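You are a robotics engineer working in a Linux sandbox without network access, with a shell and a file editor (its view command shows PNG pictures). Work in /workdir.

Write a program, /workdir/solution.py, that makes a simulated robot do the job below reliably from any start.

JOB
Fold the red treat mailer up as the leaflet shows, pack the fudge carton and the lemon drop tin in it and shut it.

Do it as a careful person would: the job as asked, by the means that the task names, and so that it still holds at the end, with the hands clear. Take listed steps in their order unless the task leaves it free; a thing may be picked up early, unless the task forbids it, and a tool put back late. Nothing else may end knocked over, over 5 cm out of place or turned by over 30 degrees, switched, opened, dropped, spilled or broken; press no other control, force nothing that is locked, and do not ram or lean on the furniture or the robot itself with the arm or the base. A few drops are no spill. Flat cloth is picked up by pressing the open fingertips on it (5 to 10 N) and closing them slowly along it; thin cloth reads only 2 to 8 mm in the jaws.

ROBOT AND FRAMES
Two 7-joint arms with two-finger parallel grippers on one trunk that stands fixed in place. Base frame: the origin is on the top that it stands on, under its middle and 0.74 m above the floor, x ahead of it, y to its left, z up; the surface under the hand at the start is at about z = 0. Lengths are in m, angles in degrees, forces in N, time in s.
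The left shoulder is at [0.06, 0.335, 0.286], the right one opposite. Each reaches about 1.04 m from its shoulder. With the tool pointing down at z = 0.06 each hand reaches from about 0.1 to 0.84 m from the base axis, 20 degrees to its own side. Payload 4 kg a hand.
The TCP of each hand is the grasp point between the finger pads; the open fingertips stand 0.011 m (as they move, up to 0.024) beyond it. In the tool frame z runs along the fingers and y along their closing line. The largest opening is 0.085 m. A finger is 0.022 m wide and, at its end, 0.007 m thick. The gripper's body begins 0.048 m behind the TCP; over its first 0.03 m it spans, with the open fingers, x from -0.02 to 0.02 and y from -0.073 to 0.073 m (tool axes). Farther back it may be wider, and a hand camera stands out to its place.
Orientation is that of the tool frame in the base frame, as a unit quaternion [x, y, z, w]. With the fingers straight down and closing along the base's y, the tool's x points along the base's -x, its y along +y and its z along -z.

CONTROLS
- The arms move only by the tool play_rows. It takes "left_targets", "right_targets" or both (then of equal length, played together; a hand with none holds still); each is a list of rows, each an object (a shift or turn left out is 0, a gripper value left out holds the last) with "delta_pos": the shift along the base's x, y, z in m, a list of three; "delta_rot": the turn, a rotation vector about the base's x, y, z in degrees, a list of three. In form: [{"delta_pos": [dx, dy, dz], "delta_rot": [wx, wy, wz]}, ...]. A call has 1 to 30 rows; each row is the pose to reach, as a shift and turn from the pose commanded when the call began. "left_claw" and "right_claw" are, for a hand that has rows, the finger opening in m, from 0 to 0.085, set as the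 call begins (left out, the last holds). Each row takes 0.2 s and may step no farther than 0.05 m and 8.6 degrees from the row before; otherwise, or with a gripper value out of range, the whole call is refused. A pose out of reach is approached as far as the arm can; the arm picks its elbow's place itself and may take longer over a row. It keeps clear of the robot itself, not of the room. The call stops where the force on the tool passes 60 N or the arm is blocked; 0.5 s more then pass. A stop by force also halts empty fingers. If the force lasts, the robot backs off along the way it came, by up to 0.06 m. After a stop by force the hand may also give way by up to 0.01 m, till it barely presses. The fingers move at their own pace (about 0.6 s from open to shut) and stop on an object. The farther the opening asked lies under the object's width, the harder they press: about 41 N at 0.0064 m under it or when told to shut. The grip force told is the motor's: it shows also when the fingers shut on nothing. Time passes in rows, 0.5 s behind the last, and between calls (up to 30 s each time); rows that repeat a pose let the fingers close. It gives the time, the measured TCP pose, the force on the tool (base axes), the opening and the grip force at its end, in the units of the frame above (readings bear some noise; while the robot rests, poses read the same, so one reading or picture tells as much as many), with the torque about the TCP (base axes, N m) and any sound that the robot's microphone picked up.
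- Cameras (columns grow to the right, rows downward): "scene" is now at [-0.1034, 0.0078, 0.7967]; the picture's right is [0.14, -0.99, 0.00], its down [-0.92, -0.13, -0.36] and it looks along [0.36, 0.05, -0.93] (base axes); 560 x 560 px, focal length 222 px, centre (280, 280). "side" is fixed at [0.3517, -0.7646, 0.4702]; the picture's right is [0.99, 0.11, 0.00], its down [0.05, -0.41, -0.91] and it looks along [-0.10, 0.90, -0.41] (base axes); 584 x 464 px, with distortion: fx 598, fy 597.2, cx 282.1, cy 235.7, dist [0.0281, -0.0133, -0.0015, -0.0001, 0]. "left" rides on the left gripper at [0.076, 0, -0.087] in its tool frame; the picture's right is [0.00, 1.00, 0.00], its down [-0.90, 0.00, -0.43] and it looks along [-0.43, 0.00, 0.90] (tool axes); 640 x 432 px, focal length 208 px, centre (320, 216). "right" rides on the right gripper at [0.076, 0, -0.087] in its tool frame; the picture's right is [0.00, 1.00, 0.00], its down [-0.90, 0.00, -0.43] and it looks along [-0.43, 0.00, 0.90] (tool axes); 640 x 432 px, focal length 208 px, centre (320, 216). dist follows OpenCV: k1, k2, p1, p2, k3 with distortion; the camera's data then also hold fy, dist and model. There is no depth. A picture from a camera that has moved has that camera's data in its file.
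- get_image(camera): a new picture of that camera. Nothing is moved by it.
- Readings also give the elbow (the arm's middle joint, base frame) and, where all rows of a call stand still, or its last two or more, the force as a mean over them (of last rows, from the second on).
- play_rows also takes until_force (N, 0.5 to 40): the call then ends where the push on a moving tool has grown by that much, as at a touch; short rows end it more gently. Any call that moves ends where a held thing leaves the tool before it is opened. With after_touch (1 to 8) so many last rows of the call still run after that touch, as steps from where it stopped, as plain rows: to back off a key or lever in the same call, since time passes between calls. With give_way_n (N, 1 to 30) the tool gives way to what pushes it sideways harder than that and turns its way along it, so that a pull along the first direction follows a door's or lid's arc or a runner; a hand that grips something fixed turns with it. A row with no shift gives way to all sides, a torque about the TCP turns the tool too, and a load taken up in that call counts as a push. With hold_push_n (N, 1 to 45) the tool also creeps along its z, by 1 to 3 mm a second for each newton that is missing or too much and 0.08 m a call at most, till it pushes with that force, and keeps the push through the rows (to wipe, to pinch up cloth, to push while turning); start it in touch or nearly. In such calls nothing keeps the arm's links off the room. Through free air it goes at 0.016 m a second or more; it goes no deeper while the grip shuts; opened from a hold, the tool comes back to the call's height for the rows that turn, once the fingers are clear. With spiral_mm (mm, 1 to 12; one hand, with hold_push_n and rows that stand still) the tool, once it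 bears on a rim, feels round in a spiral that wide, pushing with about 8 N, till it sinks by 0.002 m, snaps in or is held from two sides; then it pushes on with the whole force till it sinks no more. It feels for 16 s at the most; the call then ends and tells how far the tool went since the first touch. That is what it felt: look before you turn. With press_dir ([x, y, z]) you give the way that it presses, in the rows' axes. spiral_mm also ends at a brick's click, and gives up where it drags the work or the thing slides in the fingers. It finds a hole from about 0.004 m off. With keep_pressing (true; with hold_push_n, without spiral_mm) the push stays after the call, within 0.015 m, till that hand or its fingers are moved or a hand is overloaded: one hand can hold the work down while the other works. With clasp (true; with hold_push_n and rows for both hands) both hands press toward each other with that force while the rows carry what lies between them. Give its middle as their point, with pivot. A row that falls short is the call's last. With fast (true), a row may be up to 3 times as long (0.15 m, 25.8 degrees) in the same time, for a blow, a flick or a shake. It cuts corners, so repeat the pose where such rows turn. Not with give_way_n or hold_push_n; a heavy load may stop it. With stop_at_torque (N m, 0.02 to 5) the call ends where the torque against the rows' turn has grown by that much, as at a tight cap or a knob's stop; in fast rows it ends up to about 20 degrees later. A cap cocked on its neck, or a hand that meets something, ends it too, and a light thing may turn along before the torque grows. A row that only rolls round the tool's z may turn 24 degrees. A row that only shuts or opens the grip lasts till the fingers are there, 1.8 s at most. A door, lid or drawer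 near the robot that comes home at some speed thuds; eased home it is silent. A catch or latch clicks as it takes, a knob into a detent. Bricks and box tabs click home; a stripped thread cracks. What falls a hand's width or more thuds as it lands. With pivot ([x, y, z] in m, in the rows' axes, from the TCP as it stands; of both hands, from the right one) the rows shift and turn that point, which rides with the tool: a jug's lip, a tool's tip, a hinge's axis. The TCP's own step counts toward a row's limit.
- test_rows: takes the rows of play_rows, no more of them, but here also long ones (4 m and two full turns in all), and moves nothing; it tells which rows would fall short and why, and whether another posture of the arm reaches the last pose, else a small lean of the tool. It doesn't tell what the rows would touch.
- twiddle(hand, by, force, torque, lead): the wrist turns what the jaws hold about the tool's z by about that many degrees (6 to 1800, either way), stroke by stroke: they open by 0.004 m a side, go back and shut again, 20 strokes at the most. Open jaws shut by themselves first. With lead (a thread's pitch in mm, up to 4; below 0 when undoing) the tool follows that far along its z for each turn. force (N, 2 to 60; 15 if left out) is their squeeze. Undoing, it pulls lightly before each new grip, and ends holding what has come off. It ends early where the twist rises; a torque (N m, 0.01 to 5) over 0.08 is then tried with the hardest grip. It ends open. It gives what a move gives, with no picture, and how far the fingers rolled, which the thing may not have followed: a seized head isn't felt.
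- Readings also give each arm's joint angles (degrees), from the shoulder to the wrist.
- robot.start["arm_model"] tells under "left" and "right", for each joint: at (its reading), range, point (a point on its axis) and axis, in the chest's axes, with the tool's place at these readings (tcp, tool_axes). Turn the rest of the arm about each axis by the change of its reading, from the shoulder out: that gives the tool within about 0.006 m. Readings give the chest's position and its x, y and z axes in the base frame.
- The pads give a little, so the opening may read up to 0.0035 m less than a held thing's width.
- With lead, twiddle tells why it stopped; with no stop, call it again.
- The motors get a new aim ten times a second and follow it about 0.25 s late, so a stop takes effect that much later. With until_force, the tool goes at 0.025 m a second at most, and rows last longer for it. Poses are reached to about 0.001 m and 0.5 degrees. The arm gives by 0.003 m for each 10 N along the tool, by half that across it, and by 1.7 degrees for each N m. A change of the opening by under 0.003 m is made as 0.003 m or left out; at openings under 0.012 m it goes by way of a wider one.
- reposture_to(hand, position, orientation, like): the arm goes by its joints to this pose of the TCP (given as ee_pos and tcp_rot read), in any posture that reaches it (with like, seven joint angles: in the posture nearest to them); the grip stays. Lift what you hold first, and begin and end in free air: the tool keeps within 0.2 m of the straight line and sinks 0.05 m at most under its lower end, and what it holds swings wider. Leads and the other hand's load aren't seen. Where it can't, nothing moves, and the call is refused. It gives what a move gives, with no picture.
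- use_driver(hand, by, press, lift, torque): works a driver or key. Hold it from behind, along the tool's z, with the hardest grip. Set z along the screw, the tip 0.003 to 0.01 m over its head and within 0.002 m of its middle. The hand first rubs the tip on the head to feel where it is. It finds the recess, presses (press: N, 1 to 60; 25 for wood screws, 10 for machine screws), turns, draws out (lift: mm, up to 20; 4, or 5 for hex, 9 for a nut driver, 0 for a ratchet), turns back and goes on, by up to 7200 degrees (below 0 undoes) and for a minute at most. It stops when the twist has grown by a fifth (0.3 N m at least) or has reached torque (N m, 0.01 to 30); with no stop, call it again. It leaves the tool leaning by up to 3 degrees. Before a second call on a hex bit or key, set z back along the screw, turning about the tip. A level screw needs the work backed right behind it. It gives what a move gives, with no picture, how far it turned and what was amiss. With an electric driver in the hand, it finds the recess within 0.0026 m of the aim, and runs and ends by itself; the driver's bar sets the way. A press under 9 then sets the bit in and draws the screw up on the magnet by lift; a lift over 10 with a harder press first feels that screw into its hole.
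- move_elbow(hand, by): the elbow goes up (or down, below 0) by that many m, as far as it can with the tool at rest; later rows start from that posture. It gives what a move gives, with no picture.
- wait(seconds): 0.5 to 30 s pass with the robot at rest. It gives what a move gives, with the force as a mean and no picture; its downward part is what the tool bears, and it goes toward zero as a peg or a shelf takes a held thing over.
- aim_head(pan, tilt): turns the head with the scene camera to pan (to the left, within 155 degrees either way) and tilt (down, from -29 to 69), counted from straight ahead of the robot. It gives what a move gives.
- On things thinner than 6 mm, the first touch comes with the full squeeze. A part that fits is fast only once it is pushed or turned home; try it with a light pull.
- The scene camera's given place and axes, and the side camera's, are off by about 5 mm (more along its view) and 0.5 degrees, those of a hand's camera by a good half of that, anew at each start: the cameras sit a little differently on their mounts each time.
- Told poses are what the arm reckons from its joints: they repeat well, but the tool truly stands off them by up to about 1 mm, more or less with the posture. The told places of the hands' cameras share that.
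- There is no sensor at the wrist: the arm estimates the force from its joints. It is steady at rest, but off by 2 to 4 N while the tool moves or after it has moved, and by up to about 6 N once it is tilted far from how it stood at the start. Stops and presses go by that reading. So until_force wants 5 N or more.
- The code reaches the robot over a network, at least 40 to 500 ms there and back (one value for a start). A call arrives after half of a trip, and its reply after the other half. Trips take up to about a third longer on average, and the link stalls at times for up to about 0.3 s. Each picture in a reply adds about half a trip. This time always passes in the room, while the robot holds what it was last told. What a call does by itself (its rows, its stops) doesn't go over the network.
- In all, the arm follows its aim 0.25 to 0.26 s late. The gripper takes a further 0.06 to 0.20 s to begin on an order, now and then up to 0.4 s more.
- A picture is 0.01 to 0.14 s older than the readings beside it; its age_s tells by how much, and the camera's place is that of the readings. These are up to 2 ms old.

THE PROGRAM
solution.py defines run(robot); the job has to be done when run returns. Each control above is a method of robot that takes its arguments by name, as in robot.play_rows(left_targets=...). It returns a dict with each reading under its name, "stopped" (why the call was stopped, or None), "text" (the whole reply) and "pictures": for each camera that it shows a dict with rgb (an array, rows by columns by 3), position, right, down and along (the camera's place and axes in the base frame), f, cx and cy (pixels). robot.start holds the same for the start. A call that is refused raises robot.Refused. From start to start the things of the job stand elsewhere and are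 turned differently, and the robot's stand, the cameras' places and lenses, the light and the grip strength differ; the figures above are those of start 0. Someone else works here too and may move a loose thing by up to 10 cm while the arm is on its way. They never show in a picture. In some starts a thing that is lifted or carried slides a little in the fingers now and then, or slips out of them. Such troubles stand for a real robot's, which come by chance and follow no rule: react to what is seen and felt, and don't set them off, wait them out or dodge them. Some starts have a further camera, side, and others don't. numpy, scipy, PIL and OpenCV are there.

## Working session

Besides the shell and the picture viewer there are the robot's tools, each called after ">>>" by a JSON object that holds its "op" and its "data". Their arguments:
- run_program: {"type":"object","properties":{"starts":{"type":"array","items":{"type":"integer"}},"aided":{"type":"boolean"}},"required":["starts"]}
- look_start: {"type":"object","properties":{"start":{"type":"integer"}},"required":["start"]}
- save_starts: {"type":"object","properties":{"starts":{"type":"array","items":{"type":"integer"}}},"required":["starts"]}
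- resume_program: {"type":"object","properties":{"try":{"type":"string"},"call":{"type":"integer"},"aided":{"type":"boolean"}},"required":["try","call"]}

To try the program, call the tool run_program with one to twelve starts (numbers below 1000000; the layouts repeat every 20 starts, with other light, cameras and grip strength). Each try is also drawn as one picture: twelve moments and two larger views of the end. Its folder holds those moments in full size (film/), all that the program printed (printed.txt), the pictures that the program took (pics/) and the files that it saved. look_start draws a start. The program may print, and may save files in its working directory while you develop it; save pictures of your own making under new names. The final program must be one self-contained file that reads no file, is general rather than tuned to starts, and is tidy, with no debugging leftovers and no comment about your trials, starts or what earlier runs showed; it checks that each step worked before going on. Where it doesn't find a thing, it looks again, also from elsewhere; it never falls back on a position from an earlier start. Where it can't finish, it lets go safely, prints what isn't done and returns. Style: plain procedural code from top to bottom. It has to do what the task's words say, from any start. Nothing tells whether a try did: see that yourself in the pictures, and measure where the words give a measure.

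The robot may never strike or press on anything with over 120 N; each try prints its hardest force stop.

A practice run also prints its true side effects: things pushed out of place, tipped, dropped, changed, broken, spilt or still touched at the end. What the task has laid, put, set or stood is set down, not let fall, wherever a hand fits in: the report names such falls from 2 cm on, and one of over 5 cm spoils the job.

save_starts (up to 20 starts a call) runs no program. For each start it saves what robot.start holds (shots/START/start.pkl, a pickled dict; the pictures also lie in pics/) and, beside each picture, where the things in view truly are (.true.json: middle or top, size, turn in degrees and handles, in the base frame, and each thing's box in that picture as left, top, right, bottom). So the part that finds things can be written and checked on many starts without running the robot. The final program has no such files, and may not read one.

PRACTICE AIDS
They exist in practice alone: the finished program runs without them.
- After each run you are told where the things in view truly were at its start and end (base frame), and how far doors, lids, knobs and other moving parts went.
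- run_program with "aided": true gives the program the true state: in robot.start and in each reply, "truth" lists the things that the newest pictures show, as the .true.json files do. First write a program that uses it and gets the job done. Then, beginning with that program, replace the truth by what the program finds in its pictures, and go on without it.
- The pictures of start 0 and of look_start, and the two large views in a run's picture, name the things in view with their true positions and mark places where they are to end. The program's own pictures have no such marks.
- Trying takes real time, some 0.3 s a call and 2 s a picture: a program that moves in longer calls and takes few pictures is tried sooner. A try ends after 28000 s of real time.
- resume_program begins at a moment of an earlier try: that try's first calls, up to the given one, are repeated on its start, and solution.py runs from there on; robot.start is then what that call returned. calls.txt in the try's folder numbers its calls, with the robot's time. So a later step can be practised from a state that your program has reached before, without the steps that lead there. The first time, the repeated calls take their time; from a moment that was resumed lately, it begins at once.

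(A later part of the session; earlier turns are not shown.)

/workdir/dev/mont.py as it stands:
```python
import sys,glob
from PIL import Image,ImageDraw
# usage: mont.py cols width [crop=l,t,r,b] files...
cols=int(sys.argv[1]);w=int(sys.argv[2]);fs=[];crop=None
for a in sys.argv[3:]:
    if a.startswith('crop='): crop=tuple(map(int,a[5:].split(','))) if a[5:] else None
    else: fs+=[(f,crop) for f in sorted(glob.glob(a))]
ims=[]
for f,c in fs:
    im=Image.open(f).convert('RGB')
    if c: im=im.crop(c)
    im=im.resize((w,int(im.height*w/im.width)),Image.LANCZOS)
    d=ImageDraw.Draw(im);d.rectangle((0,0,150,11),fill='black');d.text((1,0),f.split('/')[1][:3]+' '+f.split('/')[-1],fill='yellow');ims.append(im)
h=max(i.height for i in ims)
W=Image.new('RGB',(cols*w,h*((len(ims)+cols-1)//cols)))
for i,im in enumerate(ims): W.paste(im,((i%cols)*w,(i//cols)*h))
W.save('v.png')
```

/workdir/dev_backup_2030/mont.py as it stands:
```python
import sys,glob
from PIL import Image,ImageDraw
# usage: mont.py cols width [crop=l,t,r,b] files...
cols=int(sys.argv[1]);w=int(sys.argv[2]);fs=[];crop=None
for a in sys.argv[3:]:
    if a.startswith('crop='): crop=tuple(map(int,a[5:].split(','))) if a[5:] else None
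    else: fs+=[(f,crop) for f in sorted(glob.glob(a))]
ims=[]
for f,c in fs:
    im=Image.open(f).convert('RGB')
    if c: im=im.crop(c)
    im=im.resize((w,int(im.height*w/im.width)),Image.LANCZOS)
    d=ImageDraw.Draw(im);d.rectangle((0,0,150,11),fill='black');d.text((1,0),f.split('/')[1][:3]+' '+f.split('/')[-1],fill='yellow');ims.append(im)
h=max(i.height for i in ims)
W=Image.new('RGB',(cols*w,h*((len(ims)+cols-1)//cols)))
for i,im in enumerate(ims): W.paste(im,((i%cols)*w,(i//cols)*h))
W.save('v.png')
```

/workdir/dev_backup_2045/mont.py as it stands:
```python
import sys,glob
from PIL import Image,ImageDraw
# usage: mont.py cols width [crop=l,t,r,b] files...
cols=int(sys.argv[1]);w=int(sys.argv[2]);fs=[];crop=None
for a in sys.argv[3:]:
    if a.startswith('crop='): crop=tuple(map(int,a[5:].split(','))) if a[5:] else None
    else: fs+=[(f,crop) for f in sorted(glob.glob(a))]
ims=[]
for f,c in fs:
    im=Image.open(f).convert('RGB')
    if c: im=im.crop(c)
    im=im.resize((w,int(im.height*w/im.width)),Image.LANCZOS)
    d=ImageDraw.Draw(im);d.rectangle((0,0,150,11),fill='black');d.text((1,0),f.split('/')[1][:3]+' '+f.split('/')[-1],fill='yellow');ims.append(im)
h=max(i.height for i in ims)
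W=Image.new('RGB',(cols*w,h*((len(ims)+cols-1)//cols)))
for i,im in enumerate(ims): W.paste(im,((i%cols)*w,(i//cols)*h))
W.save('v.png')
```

>>> {"op": "run_program", "data": {"starts": [1,2,9,14,15,18], "aided": true}}

```text
start 1: the program ran to its end; ended at 81 s after 37 calls; force stops 0; side effects: none; picture: runs/061_start1/film.png
truly, at the start (base frame, m): red treat mailer middle [0.201, -0.024, 0.002], turned -136.0 degrees; fudge carton middle [0.197, -0.305, 0.009], turned -114.0 degrees; red treat mailer inside top [0.204, -0.027, 0.003], turned -136.0 degrees; lemon drop tin middle [0.383, -0.338, 0.009], turned -173.0 degrees; red treat mailer left lid wing middle [0.387, -0.068, 0.002], turned to 0.0 degrees (shut 90.0, open 0.0); red treat mailer left back ear middle [0.337, -0.003, 0.002], turned to 0.0 degrees (shut 90.0, open 0.0); red treat mailer lid middle [0.312, -0.139, 0.002], turned to -0.0 degrees (shut 90.0, open 0.0); mailer leaflet middle [0.623, -0.082, 0.133], turned -84.0 degrees; red treat mailer back wall middle [0.257, -0.082, 0.002], turned to -0.0 degrees (shut 90.0, open 0.0); red treat mailer tuck flap middle [0.364, -0.193, 0.002], turned to -0.0 degrees (shut 90.0, open 0.0); red treat mailer left outer wall middle [0.29, 0.061, 0.002], turned to -0.0 degrees (shut 90.0, open 0.0); red treat mailer left wall top middle [0.313, 0.083, 0.002], turned to -0.0 degrees (shut 90.0, open 0.0); red treat mailer left inner wall middle [0.335, 0.105, 0.002], turned to -0.0 degrees (shut 90.0, open 0.0); red treat mailer right lid wing middle [0.238, -0.211, 0.002], turned to 0.0 degrees (shut 90.0, open 0.0); red treat mailer left front ear middle [0.227, 0.111, 0.002], turned to -0.0 degrees (shut 90.0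, open 0.0); red treat mailer right back ear middle [0.176, -0.159, 0.002], turned to 0.0 degrees (shut 90.0, open 0.0)
truly, at the end (base frame, m): red treat mailer middle [0.29, -0.101, 0.002], turned -3.0 degrees; fudge carton middle [0.465, -0.32, 0.009], turned -180.0 degrees; red treat mailer inside top [0.29, -0.097, 0.003], turned -3.0 degrees; lemon drop tin middle [0.383, -0.338, 0.009], turned -173.0 degrees; red treat mailer tuck flap middle [0.3, 0.133, 0.002], turned to 0.0 degrees (shut 90.0, open 0.0); red treat mailer front wall middle [0.286, -0.181, 0.002], turned to 0.1 degrees (shut 90.0, open 0.0); red treat mailer right front ear middle [0.398, -0.185, 0.002], turned to 0.0 degrees (shut 90.0, open 0.0); red treat mailer right outer wall middle [0.412, -0.107, 0.002], turned to -0.0 degrees (shut 90.0, open 0.0); red treat mailer lid middle [0.297, 0.058, 0.002], turned to -0.0 degrees (shut 90.0, open 0.0); red treat mailer right lid wing middle [0.4, 0.054, 0.002], turned to 0.3 degrees (shut 90.0, open 0.0); red treat mailer right wall top middle [0.444, -0.108, 0.002], turned to 0.1 degrees (shut 90.0, open 0.0); red treat mailer back wall middle [0.293, -0.021, 0.002], turned to -0.0 degrees (shut 90.0, open 0.0); red treat mailer right back ear middle [0.405, -0.027, 0.002], turned to 0.2 degrees (shut 90.0, open 0.0); red treat mailer right inner wall middle [0.476, -0.11, 0.002], turned to 0.1 degrees (shut 90.0, open 0.0); red treat mailer left front ear middle [0.174, -0.175, 0.002], turned to 0.0 degrees (shut 90.0, open 0.0); red treat mailer left lid wing middle [0.194, 0.063, 0.002], turned to 0.0 degrees (shut 90.0, open 0.0)
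truly, parts that move: red treat mailer left lid wing turns from 90 (shut) to 0 (open) degrees: 0 at the start, 0 to 0.1 on the way, 0 at the end; red treat mailer left back ear turns from 90 (shut) to 0 (open) degrees: 0 at the start, 0 to 0.1 on the way, 0.1 at the end; red treat mailer lid turns from 90 (shut) to 0 (open) degrees: -0 at the start, -0 to 0.1 on the way, -0 at the end; red treat mailer back wall turns from 90 (shut) to 0 (open) degrees: -0 at the start, -0.1 to -0 on the way, -0 at the end; red treat mailer tuck flap turns from 90 (shut) to 0 (open) degrees: -0 at the start, -0 to -0 on the way, 0 at the end; red treat mailer left outer wall turns from 90 (shut) to 0 (open) degrees: -0 at the start, -0 to -0 on the way, -0 at the end; red treat mailer left wall top turns from 90 (shut) to 0 (open) degrees: -0 at the start, -0 to -0 on the way, -0 at the end; red treat mailer left inner wall turns from 90 (shut) to 0 (open) degrees: -0 at the start, -0 to -0 on the way, -0 at the end
  19 survey   | elb L[28 69] R[-28  70] q7 155 154
  25 survey   | elb L[29 70] R[-29  70] q7 -29 -29
  31 hover right carton 30 | off 0.0 0.0 0.0 tilt 0  | elb L[29 70] R[-16  65] q7 -29 22
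  36 picked 42.0 | elb L[29 70] R[-12  61] q7 -29 21
     > stopped in row 4 (right hand): the force on the tool changed by as muc
  41 lowered R d[0. 0. 0.] z27.3 F[-2  0  2] | elb L[29 70] R[-25  50] q7 -29 15
  44 parked  | elb L[29 70] R[-25  54] q7 -29 13
  49 cage 21 {'left': (-137, -53, 90, (9, 9)), 'right': (137, 53, 90, (18, 1))} [238.5  -8.6 -53.2] | elb L[13 64] R[-9 63] q7 -7 -60
  57 shoved L d[-0.   0.7 -0.1] z76.1 F[-2  0 -2] R d[-0.3 -0.4 -0.2] z75.0 F[ 0 -1 -2] | elb L[15 67] R[-9 62] q7 -70 -12
  63 cage 22 {'left': (-82, 202, 0, (9, 9)), 'right': (137, -53, 90, (9, 9))} [ 285. -105.    0.] | elb L[15 59] R[-13  64] q7 41 -24
  72 shoved L d[0.4 0.3 0.5] z76.7 F[-2 -1  0] R d[-1.2 -0.5  0.2] z76.4 F[ 2  0 -2] | elb L[14 66] R[-20  65] q7 -34 44
  80 placed  | off 0.0 0.0 0.0 tilt 0  | elb L[28 70] R[-28  70] q7 -25 -26

start 2: the program ran to its end; ended at 71 s after 45 calls; force stops 0; side effects: none; picture: runs/061_start2/film.png
truly, at the start (base frame, m): red treat mailer middle [0.272, -0.136, 0.002], turned 63.0 degrees; fudge carton middle [0.098, 0.208, 0.009], turned 16.0 degrees; red treat mailer inside top [0.269, -0.134, 0.003], turned 63.0 degrees; lemon drop tin middle [0.201, 0.141, 0.009], turned -149.0 degrees; red treat mailer right inner wall middle [0.358, 0.029, 0.002], turned to -0.0 degrees (shut 90.0, open 0.0); red treat mailer front wall middle [0.343, -0.173, 0.002], turned to 0.0 degrees (shut 90.0, open 0.0); red treat mailer right front ear middle [0.394, -0.073, 0.002], turned to -0.0 degrees (shut 90.0, open 0.0); red treat mailer right wall top middle [0.344, 0.001, 0.002], turned to -0.0 degrees (shut 90.0, open 0.0); red treat mailer right outer wall middle [0.329, -0.027, 0.002], turned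 to -0.0 degrees (shut 90.0, open 0.0); red treat mailer left front ear middle [0.291, -0.272, 0.002], turned to -0.0 degrees (shut 90.0, open 0.0); red treat mailer right back ear middle [0.254, 0.0, 0.002], turned to 0.0 degrees (shut 90.0, open 0.0); red treat mailer left outer wall middle [0.216, -0.245, 0.002], turned to -0.0 degrees (shut 90.0, open 0.0); red treat mailer right lid wing middle [0.178, 0.029, 0.002], turned to 0.0 degrees (shut 90.0, open 0.0); red treat mailer left wall top middle [0.201, -0.274, 0.002], turned to -0.0 degrees (shut 90.0, open 0.0); red treat mailer back wall middle [0.201, -0.099, 0.002], turned to -0.0 degrees (shut 90.0, open 0.0); red treat mailer left inner wall middle [0.186, -0.301, 0.002], turned to -0.0 degrees (shut 90.0, open 0.0)
truly, at the end (base frame, m): red treat mailer middle [0.283, -0.105, 0.002], turned 0.0 degrees; fudge carton middle [0.44, 0.32, 0.009], turned 0.0 degrees; red treat mailer inside top [0.283, -0.101, 0.003], turned 0.0 degrees; lemon drop tin middle [0.335, 0.32, 0.009], turned -98.0 degrees; red treat mailer tuck flap middle [0.284, 0.13, 0.002], turned to 0.0 degrees (shut 90.0, open 0.0); red treat mailer front wall middle [0.282, -0.185, 0.002], turned to 0.6 degrees (shut 90.0, open 0.0); red treat mailer right front ear middle [0.395, -0.184, 0.002], turned to 0.1 degrees (shut 90.0, open 0.0); red treat mailer right outer wall middle [0.405, -0.105, 0.002], turned to 0.0 degrees (shut 90.0, open 0.0); red treat mailer lid middle [0.284, 0.055, 0.002], turned to -0.0 degrees (shut 90.0, open 0.0); red treat mailer right lid wing middle [0.387, 0.055, 0.002], turned to 0.1 degrees (shut 90.0, open 0.0); red treat mailer right wall top middle [0.438, -0.106, 0.002], turned to -0.0 degrees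 (shut 90.0, open 0.0); red treat mailer back wall middle [0.283, -0.024, 0.002], turned to -0.0 degrees (shut 90.0, open 0.0); red treat mailer right back ear middle [0.396, -0.026, 0.002], turned to 0.1 degrees (shut 90.0, open 0.0); red treat mailer right inner wall middle [0.469, -0.106, 0.002], turned to 0.0 degrees (shut 90.0, open 0.0); red treat mailer left front ear middle [0.17, -0.183, 0.002], turned to 0.4 degrees (shut 90.0, open 0.0); red treat mailer left outer wall middle [0.16, -0.104, 0.002], turned to 0.0 degrees (shut 90.0, open 0.0)
truly, parts that move: red treat mailer right inner wall turns from 90 (shut) to 0 (open) degrees: -0 at the start, -0 to -0 on the way, 0 at the end; red treat mailer front wall turns from 90 (shut) to 0 (open) degrees: 0 at the start, 0 to 0.6 on the way, 0.6 at the end; red treat mailer right front ear turns from 90 (shut) to 0 (open) degrees: -0 at the start, -0 to 0.1 on the way, 0.1 at the end; red treat mailer right wall top turns from 90 (shut) to 0 (open) degrees: -0 at the start, -0.1 to -0 on the way, -0 at the end; red treat mailer right outer wall turns from 90 (shut) to 0 (open) degrees: -0 at the start, -0 to -0 on the way, 0 at the end; red treat mailer left front ear turns from 90 (shut) to 0 (open) degrees: -0 at the start, -0 to 0.4 on the way, 0.4 at the end; red treat mailer right back ear turns from 90 (shut) to 0 (open) degrees: 0 at the start, 0 to 0.1 on the way, 0.1 at the end; red treat mailer left outer wall turns from 90 (shut) to 0 (open) degrees: -0 at the start, -0 to -0 on the way, 0 at the end
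   8 survey   | elb L[27 69] R[-27  69] q7 155 155
  14 survey   | elb L[29 70] R[-29  70] q7 -29 -29
  18 hover left carton 42 | off 0.0 0.0 0.0 tilt 0  | elb L[19 61] R[-29  70] q7 18 -29
  22 picked 42.2 | elb L[18 56] R[-29  70] q7 27 -29
     > stopped in row 4 (left hand): the force on the tool changed by as much
  27 lowered L d[0. 0. 0.] z26.4 F[ 0 -1  0] | elb L[23 45] R[-29  70] q7 17 -29
  29 parked  | elb L[24 49] R[-29  70] q7 16 -29
  33 hover left tin 6 | off 0.0 0.0 0.0 tilt 0  | elb L[19 68] R[-29  70] q7 12 -29
  36 picked 50.3 | elb L[14 64] R[-29  70] q7 16 -29
     > stopped in row 4 (left hand): the force on the tool changed by as much
  40 lowered L d[0. 0. 0.] z28.0 F[0 0 1] | elb L[27 64] R[-29  70] q7 28 -29
  43 parked  | elb L[27 67] R[-29  70] q7 20 -29
  47 cage 23 {'left': (137, 53, -90, (9, 9)), 'right': (-137, -53, -90, (18, 1))} [282.5 -90.4   0. ] | elb L[ 7 60] R[-16  63] q7 -17 -40
  55 shoved L d[ 0.1 -0.  -0. ] z76.2 F[-1 -1  0] R d[-0.8 -0.4 -0.5] z74.7 F[-3  1  1] | elb L[10 59] R[-17  67] q7 32 -93
  61 cage 4 {'left': (-82, 202, 0, (9, 9)), 'right': (137, -53, 0, (9, 9))} [ 285. -105.    0.] | elb L[11 64] R[-14  62] q7 -39 -30
  65 shoved L d[ 0.8 -0.1 -0.3] z75.9 F[ 0 -1  0] R d[-0.5 -0.2 -0.1] z76.1 F[-2  1 -1] | elb L[14 66] R[-16  64] q7 -36 -31
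  71 placed  | off 0.0 0.0 0.0 tilt 0  | elb L[28 70] R[-28  70] q7 -25 -26

start 9: the program ran to its end; ended at 82 s after 41 calls; force stops 0; side effects: none; picture: runs/061_start9/film.png
truly, at the start (base frame, m): red treat mailer middle [0.198, 0.223, 0.002], turned -93.0 degrees; fudge carton middle [0.365, -0.12, 0.009], turned -76.0 degrees; red treat mailer inside top [0.202, 0.223, 0.003], turned -93.0 degrees; lemon drop tin middle [0.425, -0.264, 0.009], turned 50.0 degrees; red treat mailer tuck flap middle [0.432, 0.212, 0.002], turned to -0.0 degrees (shut 90.0, open 0.0); mailer leaflet middle [0.677, 0.15, 0.133], turned -96.0 degrees; red treat mailer left lid wing middle [0.362, 0.319, 0.002], turned to 0.0 degrees (shut 90.0, open 0.0); red treat mailer lid middle [0.357, 0.216, 0.002], turned to -0.0 degrees (shut 90.0, open 0.0); red treat mailer right lid wing middle [0.352, 0.113, 0.002], turned to 0.0 degrees (shut 90.0, open 0.0); red treat mailer left back ear middle [0.282, 0.332, 0.002], turned to 0.0 degrees (shut 90.0, open 0.0); red treat mailer right back ear middle [0.271, 0.107, 0.002], turned to 0.0 degrees (shut 90.0, open 0.0); red treat mailer back wall middle [0.278, 0.219, 0.002], turned to -0.0 degrees (shut 90.0, open 0.0); red treat mailer right inner wall middle [0.189, 0.037, 0.002], turned to -0.0 degrees (shut 90.0, open 0.0); red treat mailer right wall top middle [0.19, 0.069, 0.002], turned to -0.0 degrees (shut 90.0, open 0.0); red treat mailer right outer wall middle [0.192, 0.101, 0.002], turned to -0.0 degrees (shut 90.0, open 0.0); red treat mailer left outer wall middle [0.204, 0.346, 0.002], turned to -0.0 degrees (shut 90.0, open 0.0)
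truly, at the end (base frame, m): red treat mailer middle [0.292, -0.1, 0.002], turned -3.0 degrees; fudge carton middle [0.335, -0.32, 0.009], turned -180.0 degrees; red treat mailer inside top [0.292, -0.096, 0.003], turned -3.0 degrees; lemon drop tin middle [0.44, -0.319, 0.009], turned 41.0 degrees; red treat mailer tuck flap middle [0.303, 0.134, 0.002], turned to 0.0 degrees (shut 90.0, open 0.0); red treat mailer front wall middle [0.288, -0.18, 0.002], turned to 0.1 degrees (shut 90.0, open 0.0); red treat mailer right front ear middle [0.4, -0.184, 0.002], turned to 0.3 degrees (shut 90.0, open 0.0); red treat mailer right outer wall middle [0.414, -0.106, 0.002], turned to -0.0 degrees (shut 90.0, open 0.0); red treat mailer lid middle [0.299, 0.059, 0.002], turned to 0.0 degrees (shut 90.0, open 0.0); red treat mailer right lid wing middle [0.402, 0.055, 0.002], turned to 0.1 degrees (shut 90.0, open 0.0); red treat mailer right wall top middle [0.447, -0.107, 0.002], turned to 0.2 degrees (shut 90.0, open 0.0); red treat mailer back wall middle [0.296, -0.02, 0.002], turned to -0.0 degrees (shut 90.0, open 0.0); red treat mailer right back ear middle [0.408, -0.026, 0.002], turned to 0.0 degrees (shut 90.0, open 0.0); red treat mailer right inner wall middle [0.478, -0.109, 0.002], turned to 0.1 degrees (shut 90.0, open 0.0); red treat mailer left front ear middle [0.176, -0.174, 0.002], turned to 0.0 degrees (shut 90.0, open 0.0); red treat mailer left lid wing middle [0.196, 0.064, 0.002], turned to 0.2 degrees (shut 90.0, open 0.0)
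truly, parts that move: red treat mailer tuck flap turns from 90 (shut) to 0 (open) degrees: -0 at the start, -0 to -0 on the way, 0 at the end; red treat mailer left lid wing turns from 90 (shut) to 0 (open) degrees: 0 at the start, 0 to 0.2 on the way, 0.2 at the end; red treat mailer lid turns from 90 (shut) to 0 (open) degrees: -0 at the start, -0 to -0 on the way, 0 at the end; red treat mailer right lid wing turns from 90 (shut) to 0 (open) degrees: 0 at the start, 0 to 0.1 on the way, 0.1 at the end; red treat mailer left back ear turns from 90 (shut) to 0 (open) degrees: 0 at the start, 0 to 0.1 on the way, 0.1 at the end; red treat mailer right back ear turns from 90 (shut) to 0 (open) degrees: 0 at the start, 0 to 0 on the way, 0 at the end; red treat mailer back wall turns from 90 (shut) to 0 (open) degrees: -0 at the start, -0 to -0 on the way, -0 at the end; red treat mailer right inner wall turns from 90 (shut) to 0 (open) degrees: -0 at the start, -0 to 0.1 on the way, 0.1 at the end
   8 survey   | elb L[28 69] R[-28  69] q7 155 155
  16 survey   | elb L[29 70] R[-29  70] q7 -29 -29
  24 hover right carton 0 | off 0.0 0.0 0.0 tilt 0  | elb L[29 70] R[-20  65] q7 -29 77
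  29 picked 42.1 | elb L[29 70] R[-18  63] q7 -29 78
     > stopped in row 4 (right hand): the force on the tool changed by as muc
  35 lowered R d[0. 0. 0.] z29.0 F[ 1 -1  2] | elb L[29 70] R[-27  64] q7 -29 43
  38 parked  | elb L[29 70] R[-25  68] q7 -29 29
  41 hover right tin 0 | off 0.0 0.0 0.0 tilt 0  | elb L[29 70] R[-21  64] q7 -29 29
  45 picked 50.4 | elb L[29 70] R[-21  62] q7 -29 34
     > stopped in row 4 (right hand): the force on the tool changed by as muc
  49 lowered R d[0. 0. 0.] z28.4 F[ 2 -1  2] | elb L[29 70] R[-24  61] q7 -29 36
  52 parked  | elb L[29 70] R[-23  64] q7 -29 29
  59 cage 30 {'left': (-82, 202, 0, (9, 9)), 'right': (137, -53, 90, (1, 18))} [ 285. -105.    0.] | elb L[25 64] R[-5 60] q7 72 -32
  70 shoved L d[-0.1 -0.1  0.5] z76.7 F[0 0 0] R d[ 0.5 -0.3 -0.2] z76.2 F[ 2 -2  0] | elb L[11 64] R[-13  61] q7 -21 58
  79 placed  | off 0.0 0.0 0.0 tilt 0  | elb L[28 70] R[-28  70] q7 -26 -26

start 14: the program ran to its end; ended at 67 s after 32 calls; force stops 0; side effects: none; picture: runs/061_start14/film.png
truly, at the start (base frame, m): red treat mailer middle [0.362, -0.13, 0.002], turned 122.0 degrees; fudge carton middle [0.378, -0.386, 0.009], turned -95.0 degrees; red treat mailer inside top [0.359, -0.132, 0.003], turned 122.0 degrees; lemon drop tin middle [0.223, -0.417, 0.009], turned 44.0 degrees; mailer leaflet middle [0.639, -0.118, 0.133], turned -92.0 degrees; red treat mailer front wall middle [0.43, -0.087, 0.002], turned to 0.0 degrees (shut 90.0, open 0.0); red treat mailer left front ear middle [0.489, -0.183, 0.002], turned to -0.0 degrees (shut 90.0, open 0.0); red treat mailer right front ear middle [0.369, 0.007, 0.002], turned to -0.0 degrees (shut 90.0, open 0.0); red treat mailer left outer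 wall middle [0.428, -0.234, 0.002], turned to -0.0 degrees (shut 90.0, open 0.0); red treat mailer right outer wall middle [0.297, -0.027, 0.002], turned to -0.0 degrees (shut 90.0, open 0.0); red treat mailer left wall top middle [0.445, -0.261, 0.002], turned to -0.0 degrees (shut 90.0, open 0.0); red treat mailer back wall middle [0.294, -0.173, 0.002], turned to -0.0 degrees (shut 90.0, open 0.0); red treat mailer right wall top middle [0.279, 0.001, 0.002], turned to -0.0 degrees (shut 90.0, open 0.0); red treat mailer left inner wall middle [0.462, -0.287, 0.002], turned to -0.0 degrees (shut 90.0, open 0.0); red treat mailer left back ear middle [0.355, -0.267, 0.002], turned to 0.0 degrees (shut 90.0, open 0.0); red treat mailer right back ear middle [0.235, -0.077, 0.002], turned to 0.0 degrees (shut 90.0, open 0.0)
truly, at the end (base frame, m): red treat mailer middle [0.286, -0.099, 0.002], turned -2.0 degrees; fudge carton middle [0.378, -0.386, 0.009], turned -95.0 degrees; red treat mailer inside top [0.286, -0.095, 0.003], turned -2.0 degrees; lemon drop tin middle [0.313, -0.306, 0.009], turned 47.0 degrees; red treat mailer tuck flap middle [0.295, 0.136, 0.002], turned to 0.0 degrees (shut 90.0, open 0.0); red treat mailer front wall middle [0.283, -0.179, 0.002], turned to 0.0 degrees (shut 90.0, open 0.0); red treat mailer right front ear middle [0.395, -0.182, 0.002], turned to 0.1 degrees (shut 90.0, open 0.0); red treat mailer right outer wall middle [0.408, -0.104, 0.002], turned to -0.0 degrees (shut 90.0, open 0.0); red treat mailer lid middle [0.292, 0.06, 0.002], turned to -0.0 degrees (shut 90.0, open 0.0); red treat mailer right lid wing middle [0.395, 0.057, 0.002], turned to 0.1 degrees (shut 90.0, open 0.0); red treat mailer right wall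 top middle [0.441, -0.105, 0.002], turned to 0.1 degrees (shut 90.0, open 0.0); red treat mailer back wall middle [0.289, -0.018, 0.002], turned to 0.0 degrees (shut 90.0, open 0.0); red treat mailer right back ear middle [0.401, -0.024, 0.002], turned to -0.0 degrees (shut 90.0, open 0.0); red treat mailer right inner wall middle [0.472, -0.106, 0.002], turned to 0.1 degrees (shut 90.0, open 0.0); red treat mailer left front ear middle [0.171, -0.174, 0.002], turned to -0.0 degrees (shut 90.0, open 0.0); red treat mailer left lid wing middle [0.189, 0.065, 0.002], turned to 0.1 degrees (shut 90.0, open 0.0)
truly, parts that move: red treat mailer front wall turns from 90 (shut) to 0 (open) degrees: 0 at the start, 0 to 0 on the way, 0 at the end; red treat mailer left front ear turns from 90 (shut) to 0 (open) degrees: -0 at the start, -0 to 0.1 on the way, -0 at the end; red treat mailer right front ear turns from 90 (shut) to 0 (open) degrees: -0 at the start, -0 to 0.1 on the way, 0.1 at the end; red treat mailer left outer wall turns from 90 (shut) to 0 (open) degrees: -0 at the start, -0 to -0 on the way, 0 at the end; red treat mailer right outer wall turns from 90 (shut) to 0 (open) degrees: -0 at the start, -0 to -0 on the way, -0 at the end; red treat mailer left wall top turns from 90 (shut) to 0 (open) degrees: -0 at the start, -0 to 0.1 on the way, 0.1 at the end; red treat mailer back wall turns from 90 (shut) to 0 (open) degrees: -0 at the start, -0 to -0 on the way, 0 at the end; red treat mailer right wall top turns from 90 (shut) to 0 (open) degrees: -0 at the start, -0 to 0.1 on the way, 0.1 at the end
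  20 survey   | elb L[28 69] R[-28  70] q7 155 154
  26 survey   | elb L[29 70] R[-29  70] q7 -28 -29
  31 hover right tin 15 | off 0.0 0.0 0.0 tilt 0  | elb L[29 70] R[-32  66] q7 -28 34
  35 picked 50.5 | elb L[29 70] R[-35  62] q7 -28 44
     > stopped in row 4 (right hand): the force on the tool changed by as muc
  39 lowered R d[0. 0. 0.] z28.7 F[0 2 0] | elb L[29 70] R[-22  61] q7 -28 32
  41 parked  | elb L[29 70] R[-23  65] q7 -28 25
  48 cage 31 {'left': (137, 53, -90, (9, 9)), 'right': (-137, -53, 0, (9, 9))} [ 285. -105.    0.] | elb L[ 6 60] R[-24  62] q7 -64 99
  58 shoved L d[-0.   0.7 -0.1] z76.1 F[-1  0 -1] R d[-0.2  0.3  0.6] z76.8 F[0 1 0] | elb L[10 59] R[-16  67] q7 27 -26
  66 placed  | off 0.0 0.0 0.0 tilt 0  | elb L[28 70] R[-28  70] q7 -25 -25

start 15: the program ran to its end; ended at 68 s after 45 calls; force stops 0; side effects: none; picture: runs/061_start15/film.png
truly, at the start (base frame, m): red treat mailer middle [0.331, 0.129, 0.002], turned -166.0 degrees; fudge carton middle [0.215, -0.122, 0.009], turned 36.0 degrees; red treat mailer inside top [0.332, 0.125, 0.003], turned -166.0 degrees; lemon drop tin middle [0.554, -0.109, 0.009], turned -11.0 degrees; mailer leaflet middle [0.699, 0.175, 0.133], turned -90.0 degrees; red treat mailer left front ear middle [0.422, 0.232, 0.002], turned to -0.0 degrees (shut 90.0, open 0.0); red treat mailer tuck flap middle [0.387, -0.099, 0.002], turned to -0.0 degrees (shut 90.0, open 0.0); red treat mailer left inner wall middle [0.512, 0.173, 0.002], turned to -0.0 degrees (shut 90.0, open 0.0); red treat mailer left wall top middle [0.482, 0.166, 0.002], turned to -0.0 degrees (shut 90.0, open 0.0); red treat mailer left outer wall middle [0.45, 0.158, 0.002], turned to -0.0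 degrees (shut 90.0, open 0.0); red treat mailer left lid wing middle [0.47, -0.002, 0.002], turned to 0.0 degrees (shut 90.0, open 0.0); red treat mailer lid middle [0.369, -0.026, 0.002], turned to -0.0 degrees (shut 90.0, open 0.0); red treat mailer back wall middle [0.351, 0.05, 0.002], turned to -0.0 degrees (shut 90.0, open 0.0); red treat mailer left back ear middle [0.459, 0.079, 0.002], turned to 0.0 degrees (shut 90.0, open 0.0); red treat mailer right lid wing middle [0.269, -0.051, 0.002], turned to 0.0 degrees (shut 90.0, open 0.0); red treat mailer front wall middle [0.312, 0.207, 0.002], turned to 0.0 degrees (shut 90.0, open 0.0)
truly, at the end (base frame, m): red treat mailer middle [0.291, -0.1, 0.002], turned -3.0 degrees; fudge carton middle [0.439, -0.32, 0.009], turned 0.0 degrees; red treat mailer inside top [0.291, -0.096, 0.003], turned -3.0 degrees; lemon drop tin middle [0.335, -0.32, 0.009], turned -33.0 degrees; red treat mailer tuck flap middle [0.301, 0.135, 0.002], turned to 0.0 degrees (shut 90.0, open 0.0); red treat mailer front wall middle [0.287, -0.18, 0.002], turned to 0.0 degrees (shut 90.0, open 0.0); red treat mailer right front ear middle [0.399, -0.184, 0.002], turned to 0.0 degrees (shut 90.0, open 0.0); red treat mailer right outer wall middle [0.413, -0.105, 0.002], turned to -0.0 degrees (shut 90.0, open 0.0); red treat mailer lid middle [0.297, 0.059, 0.002], turned to -0.0 degrees (shut 90.0, open 0.0); red treat mailer right lid wing middle [0.4, 0.055, 0.002], turned to 0.1 degrees (shut 90.0, open 0.0); red treat mailer right wall top middle [0.445, -0.107, 0.002], turned to 0.0 degrees (shut 90.0, open 0.0); red treat mailer back wall middle [0.294, -0.019, 0.002], turned to -0.0 degrees (shut 90.0, open 0.0); red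 treat mailer right back ear middle [0.406, -0.026, 0.002], turned to 0.0 degrees (shut 90.0, open 0.0); red treat mailer right inner wall middle [0.477, -0.108, 0.002], turned to 0.0 degrees (shut 90.0, open 0.0); red treat mailer left front ear middle [0.175, -0.174, 0.002], turned to 0.0 degrees (shut 90.0, open 0.0); red treat mailer left lid wing middle [0.195, 0.064, 0.002], turned to 0.0 degrees (shut 90.0, open 0.0)
truly, parts that move: red treat mailer left front ear turns from 90 (shut) to 0 (open) degrees: -0 at the start, -0 to -0 on the way, 0 at the end; red treat mailer tuck flap turns from 90 (shut) to 0 (open) degrees: -0 at the start, -0 to -0 on the way, 0 at the end; red treat mailer left inner wall turns from 90 (shut) to 0 (open) degrees: -0 at the start, -0 to -0 on the way, 0 at the end; red treat mailer left wall top turns from 90 (shut) to 0 (open) degrees: -0 at the start, -0 to -0 on the way, 0 at the end; red treat mailer left outer wall turns from 90 (shut) to 0 (open) degrees: -0 at the start, -0 to -0 on the way, -0 at the end; red treat mailer left lid wing turns from 90 (shut) to 0 (open) degrees: 0 at the start, 0 to 0.1 on the way, 0 at the end; red treat mailer lid turns from 90 (shut) to 0 (open) degrees: -0 at the start, -0 to -0 on the way, -0 at the end; red treat mailer back wall turns from 90 (shut) to 0 (open) degrees: -0 at the start, -0 to -0 on the way, -0 at the end
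   8 survey   | elb L[28 69] R[-28  69] q7 154 155
  13 survey   | elb L[29 70] R[-29  70] q7 -29 -29
  16 hover right carton 3 | off 0.0 0.0 0.0 tilt 0  | elb L[29 70] R[-19  68] q7 -28 -1
  19 picked 42.0 | elb L[29 70] R[-15  65] q7 -28 3
     > stopped in row 4 (right hand): the force on the tool changed by as muc
  23 lowered R d[0. 0. 0.] z29.2 F[0 2 1] | elb L[29 70] R[-27  62] q7 -28 19
  25 parked  | elb L[29 70] R[-27  65] q7 -28 15
  28 hover right tin 0 | off 0.0 0.0 0.0 tilt 0  | elb L[29 70] R[-17  58] q7 -28 11
  31 picked 50.4 | elb L[29 70] R[-16  56] q7 -28 12
     > stopped in row 4 (right hand): the force on the tool changed by as muc
  35 lowered R d[0. 0. 0.] z27.7 F[3 2 1] | elb L[29 70] R[-30  64] q7 -28 25
  37 parked  | elb L[29 70] R[-29  68] q7 -28 18
  41 cage 24 {'left': (-137, -53, 90, (9, 9)), 'right': (137, 53, 180, (9, 9))} [238.2  -8.4 -53.4] | elb L[19 62] R[-6 60] q7 48 -40
  50 shoved L d[ 0.4 -0.1  0.6] z76.8 F[-2  0  0] R d[ 0.8 -0.   0.2] z76.4 F[ 3  1 -1] | elb L[14 66] R[-21  65] q7 -62 48
  55 cage 14 {'left': (-82, 202, 0, (9, 9)), 'right': (137, -53, 90, (9, 9))} [ 285. -105.    0.] | elb L[14 63] R[-16  64] q7 24 -18
  61 shoved L d[-0.5  0.2  0.5] z76.7 F[-2  1 -1] R d[0.3 0.1 0.5] z76.7 F[ 1  2 -2] | elb L[13 65] R[-23  65] q7 -28 31
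  68 placed  | off 0.0 0.0 0.0 tilt 0  | elb L[27 70] R[-28  70] q7 -25 -26

start 18: the program ran to its end; ended at 95 s after 64 calls; force stops 0; side effects: none; picture: runs/061_start18/film.png
truly, at the start (base frame, m): red treat mailer middle [0.546, 0.045, 0.002], turned 155.0 degrees; fudge carton middle [0.248, -0.135, 0.009], turned -148.0 degrees; red treat mailer inside top [0.545, 0.042, 0.003], turned 155.0 degrees; lemon drop tin middle [0.225, 0.217, 0.009], turned 30.0 degrees; red treat mailer right front ear middle [0.477, 0.164, 0.002], turned to -0.0 degrees (shut 90.0, open 0.0); mailer leaflet middle [0.48, -0.33, 0.133], turned 180.0 degrees; red treat mailer tuck flap middle [0.448, -0.168, 0.002], turned to -0.0 degrees (shut 90.0, open 0.0); red treat mailer lid middle [0.48, -0.099, 0.002], turned to -0.0 degrees (shut 90.0, open 0.0); red treat mailer right wall top middle [0.406, 0.11, 0.002], turned to -0.0 degrees (shut 90.0, open 0.0); red treat mailer right inner wall middle [0.377, 0.124, 0.002], turned to -0.0 degrees (shut 90.0, open 0.0); red treat mailer right outer wall middle [0.435, 0.097, 0.002], turned to -0.0 degrees (shut 90.0, open 0.0); red treat mailer right lid wing middle [0.386, -0.056, 0.002], turned to 0.0 degrees (shut 90.0, open 0.0); red treat mailer front wall middle [0.58, 0.118, 0.002], turned to 0.0 degrees (shut 90.0, open 0.0); red treat mailer left lid wing middle [0.573, -0.143, 0.002], turned to 0.0 degrees (shut 90.0, open 0.0); red treat mailer back wall middle [0.513, -0.028, 0.002], turned to -0.0 degrees (shut 90.0, open 0.0); red treat mailer right back ear middle [0.411, 0.021, 0.002], turned to 0.0 degrees (shut 90.0, open 0.0)
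truly, at the end (base frame, m): red treat mailer middle [0.316, -0.039, 0.002], turned -2.0 degrees; fudge carton middle [0.442, 0.37, 0.009], turned 0.0 degrees; red treat mailer inside top [0.316, -0.035, 0.003], turned -2.0 degrees; lemon drop tin middle [0.335, 0.362, 0.009], turned 71.0 degrees; red treat mailer lid middle [0.322, 0.12, 0.002], turned to -0.0 degrees (shut 90.0, open 0.0); red treat mailer front wall middle [0.313, -0.119, 0.002], turned to 0.0 degrees (shut 90.0, open 0.0); red treat mailer tuck flap middle [0.325, 0.196, 0.002], turned to 0.0 degrees (shut 90.0, open 0.0); red treat mailer right front ear middle [0.425, -0.122, 0.002], turned to 0.0 degrees (shut 90.0, open 0.0); red treat mailer right lid wing middle [0.425, 0.117, 0.002], turned to 0.1 degrees (shut 90.0, open 0.0); red treat mailer back wall middle [0.319, 0.042, 0.002], turned to 0.0 degrees (shut 90.0, open 0.0); red treat mailer left lid wing middle [0.219, 0.125, 0.002], turned to 0.1 degrees (shut 90.0, open 0.0); red treat mailer left front ear middle [0.2, -0.114, 0.002], turned to 0.0 degrees (shut 90.0, open 0.0); mailer leaflet middle [0.48, -0.33, 0.133], turned 180.0 degrees; red treat mailer right outer wall middle [0.438, -0.044, 0.002], turned to -0.0 degrees (shut 90.0, open 0.0); red treat mailer right back ear middle [0.431, 0.036, 0.002], turned to 0.1 degrees (shut 90.0, open 0.0); red treat mailer left back ear middle [0.206, 0.045, 0.002], turned to 0.7 degrees (shut 90.0, open 0.0)
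truly, parts that move: red treat mailer right front ear turns from 90 (shut) to 0 (open) degrees: -0 at the start, -0 to -0 on the way, 0 at the end; red treat mailer tuck flap turns from 90 (shut) to 0 (open) degrees: -0 at the start, -0 to -0 on the way, 0 at the end; red treat mailer lid turns from 90 (shut) to 0 (open) degrees: -0 at the start, -0 to -0 on the way, -0 at the end; red treat mailer right wall top turns from 90 (shut) to 0 (open) degrees: -0 at the start, -0 to 0.1 on the way, 0.1 at the end; red treat mailer right inner wall turns from 90 (shut) to 0 (open) degrees: -0 at the start, -0 to -0 on the way, 0 at the end; red treat mailer right outer wall turns from 90 (shut) to 0 (open) degrees: -0 at the start, -0 to -0 on the way, -0 at the end; red treat mailer right lid wing turns from 90 (shut) to 0 (open) degrees: 0 at the start, 0 to 0.1 on the way, 0.1 at the end; red treat mailer front wall turns from 90 (shut) to 0 (open) degrees: 0 at the start, 0 to 0 on the way, 0 at the end
   8 survey   | elb L[27 69] R[-28  69] q7 155 155
  14 survey   | elb L[29 70] R[-29  70] q7 -29 -29
  22 hover left carton 0 | off 0.0 0.0 0.0 tilt 0  | elb L[ 9 60] R[-34  71] q7 75 3
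  25 picked 42.0 | elb L[ 6 58] R[-34  71] q7 74 3
     > stopped in row 4 (left hand): the held thing left the tool; the comman
  27 parked  | elb L[14 64] R[-34  71] q7 64 3
  30 hover left carton 0 | off 0.0 0.0 0.0 tilt 0  | elb L[ 9 61] R[-34  71] q7 72 0
  34 picked 42.0 | elb L[ 7 59] R[-34  71] q7 71 0
     > stopped in row 18 (left hand): the held thing left the tool; the comma
  38 parked  | elb L[26 67] R[-34  71] q7 32 0
  40 hover left carton 0 | off 0.0 0.0 0.0 tilt 0  | elb L[24 66] R[-34  71] q7 39 0
  44 picked 42.0 | elb L[23 63] R[-34  71] q7 44 0
     > stopped in row 2 (left hand): the held thing left the tool; the comman
     > stopped in row 1 (left hand): the force on the tool changed by as much
  48 lowered L d[0. 0. 0.] z41.8 F[0 1 2] | elb L[28 62] R[-34  71] q7 34 0
  50 parked  | elb L[27 65] R[-34  71] q7 28 0
  53 hover left tin 12 | off 0.0 0.0 0.0 tilt 0  | elb L[21 67] R[-34  71] q7 16 0
  56 picked 50.0 | elb L[17 64] R[-34  71] q7 21 0
     > stopped in row 4 (left hand): the force on the tool changed by as much
  60 lowered L d[0. 0. 0.] z27.7 F[-2  0  2] | elb L[28 62] R[-34  71] q7 29 0
  62 parked  | elb L[27 65] R[-34  71] q7 22 0
  67 cage 34 {'left': (137, -53, -180, (18, 1)), 'right': (-137, 53, -90, (9, 9))} [310.    5.4  29.8] | elb L[15 57] R[-11  48] q7 15 40
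  78 shoved L d[-0.9 -0.6  0.3] z76.7 F[-3  1 -1] R d[-0.4 -0.1 -0.5] z75.7 F[-5  1 -2] | elb L[13 61] R[-10  64] q7 82 -74
  83 cage 10 {'left': (137, 53, -90, (9, 9)), 'right': (-137, -53, 0, (9, 9))} [315. -45.   0.] | elb L[13 61] R[-11  64] q7 22 -5
  88 shoved L d[ 0.1 -0.6  0.5] z76.7 F[-2  2  0] R d[-0.7 -0.4 -0.3] z75.9 F[-2  2  0] | elb L[11 60] R[-13  66] q7 40 -31
  95 placed  | off 0.0 0.0 0.0 tilt 0  | elb L[28 70] R[-28  70] q7 -26 -25
```

```bash
cd /workdir; grep -n -i -B1 -A1 "left the tool" runs/061_start18/calls.txt | cut -c1-420 | head -30; ls runs/061_start18/pics | grep png | tr '\n' ' '; python3 dev/mont.py 3 640 runs/061_start18/pics/0[1-4]*_left.png runs/061_start15/pics/0[12]*_right.png runs/061_start2/pics/0[12]*_left.png
```

```text
000_left.png 000_right.png 000_scene.png 000_side.png 005_left.png 006_right.png 007_scene.png 010_left.png 011_right.png 012_scene.png 013_scene.png 014_scene.png 016_scene.png 019_left.png 025_scene.png 027_scene.png 029_left.png 035_scene.png 037_left.png 047_scene.png 049_left.png 058_scene.png 059_scene.png 065_scene.png 070_scene.png 074_left.png 075_right.png 076_scene.png 
```

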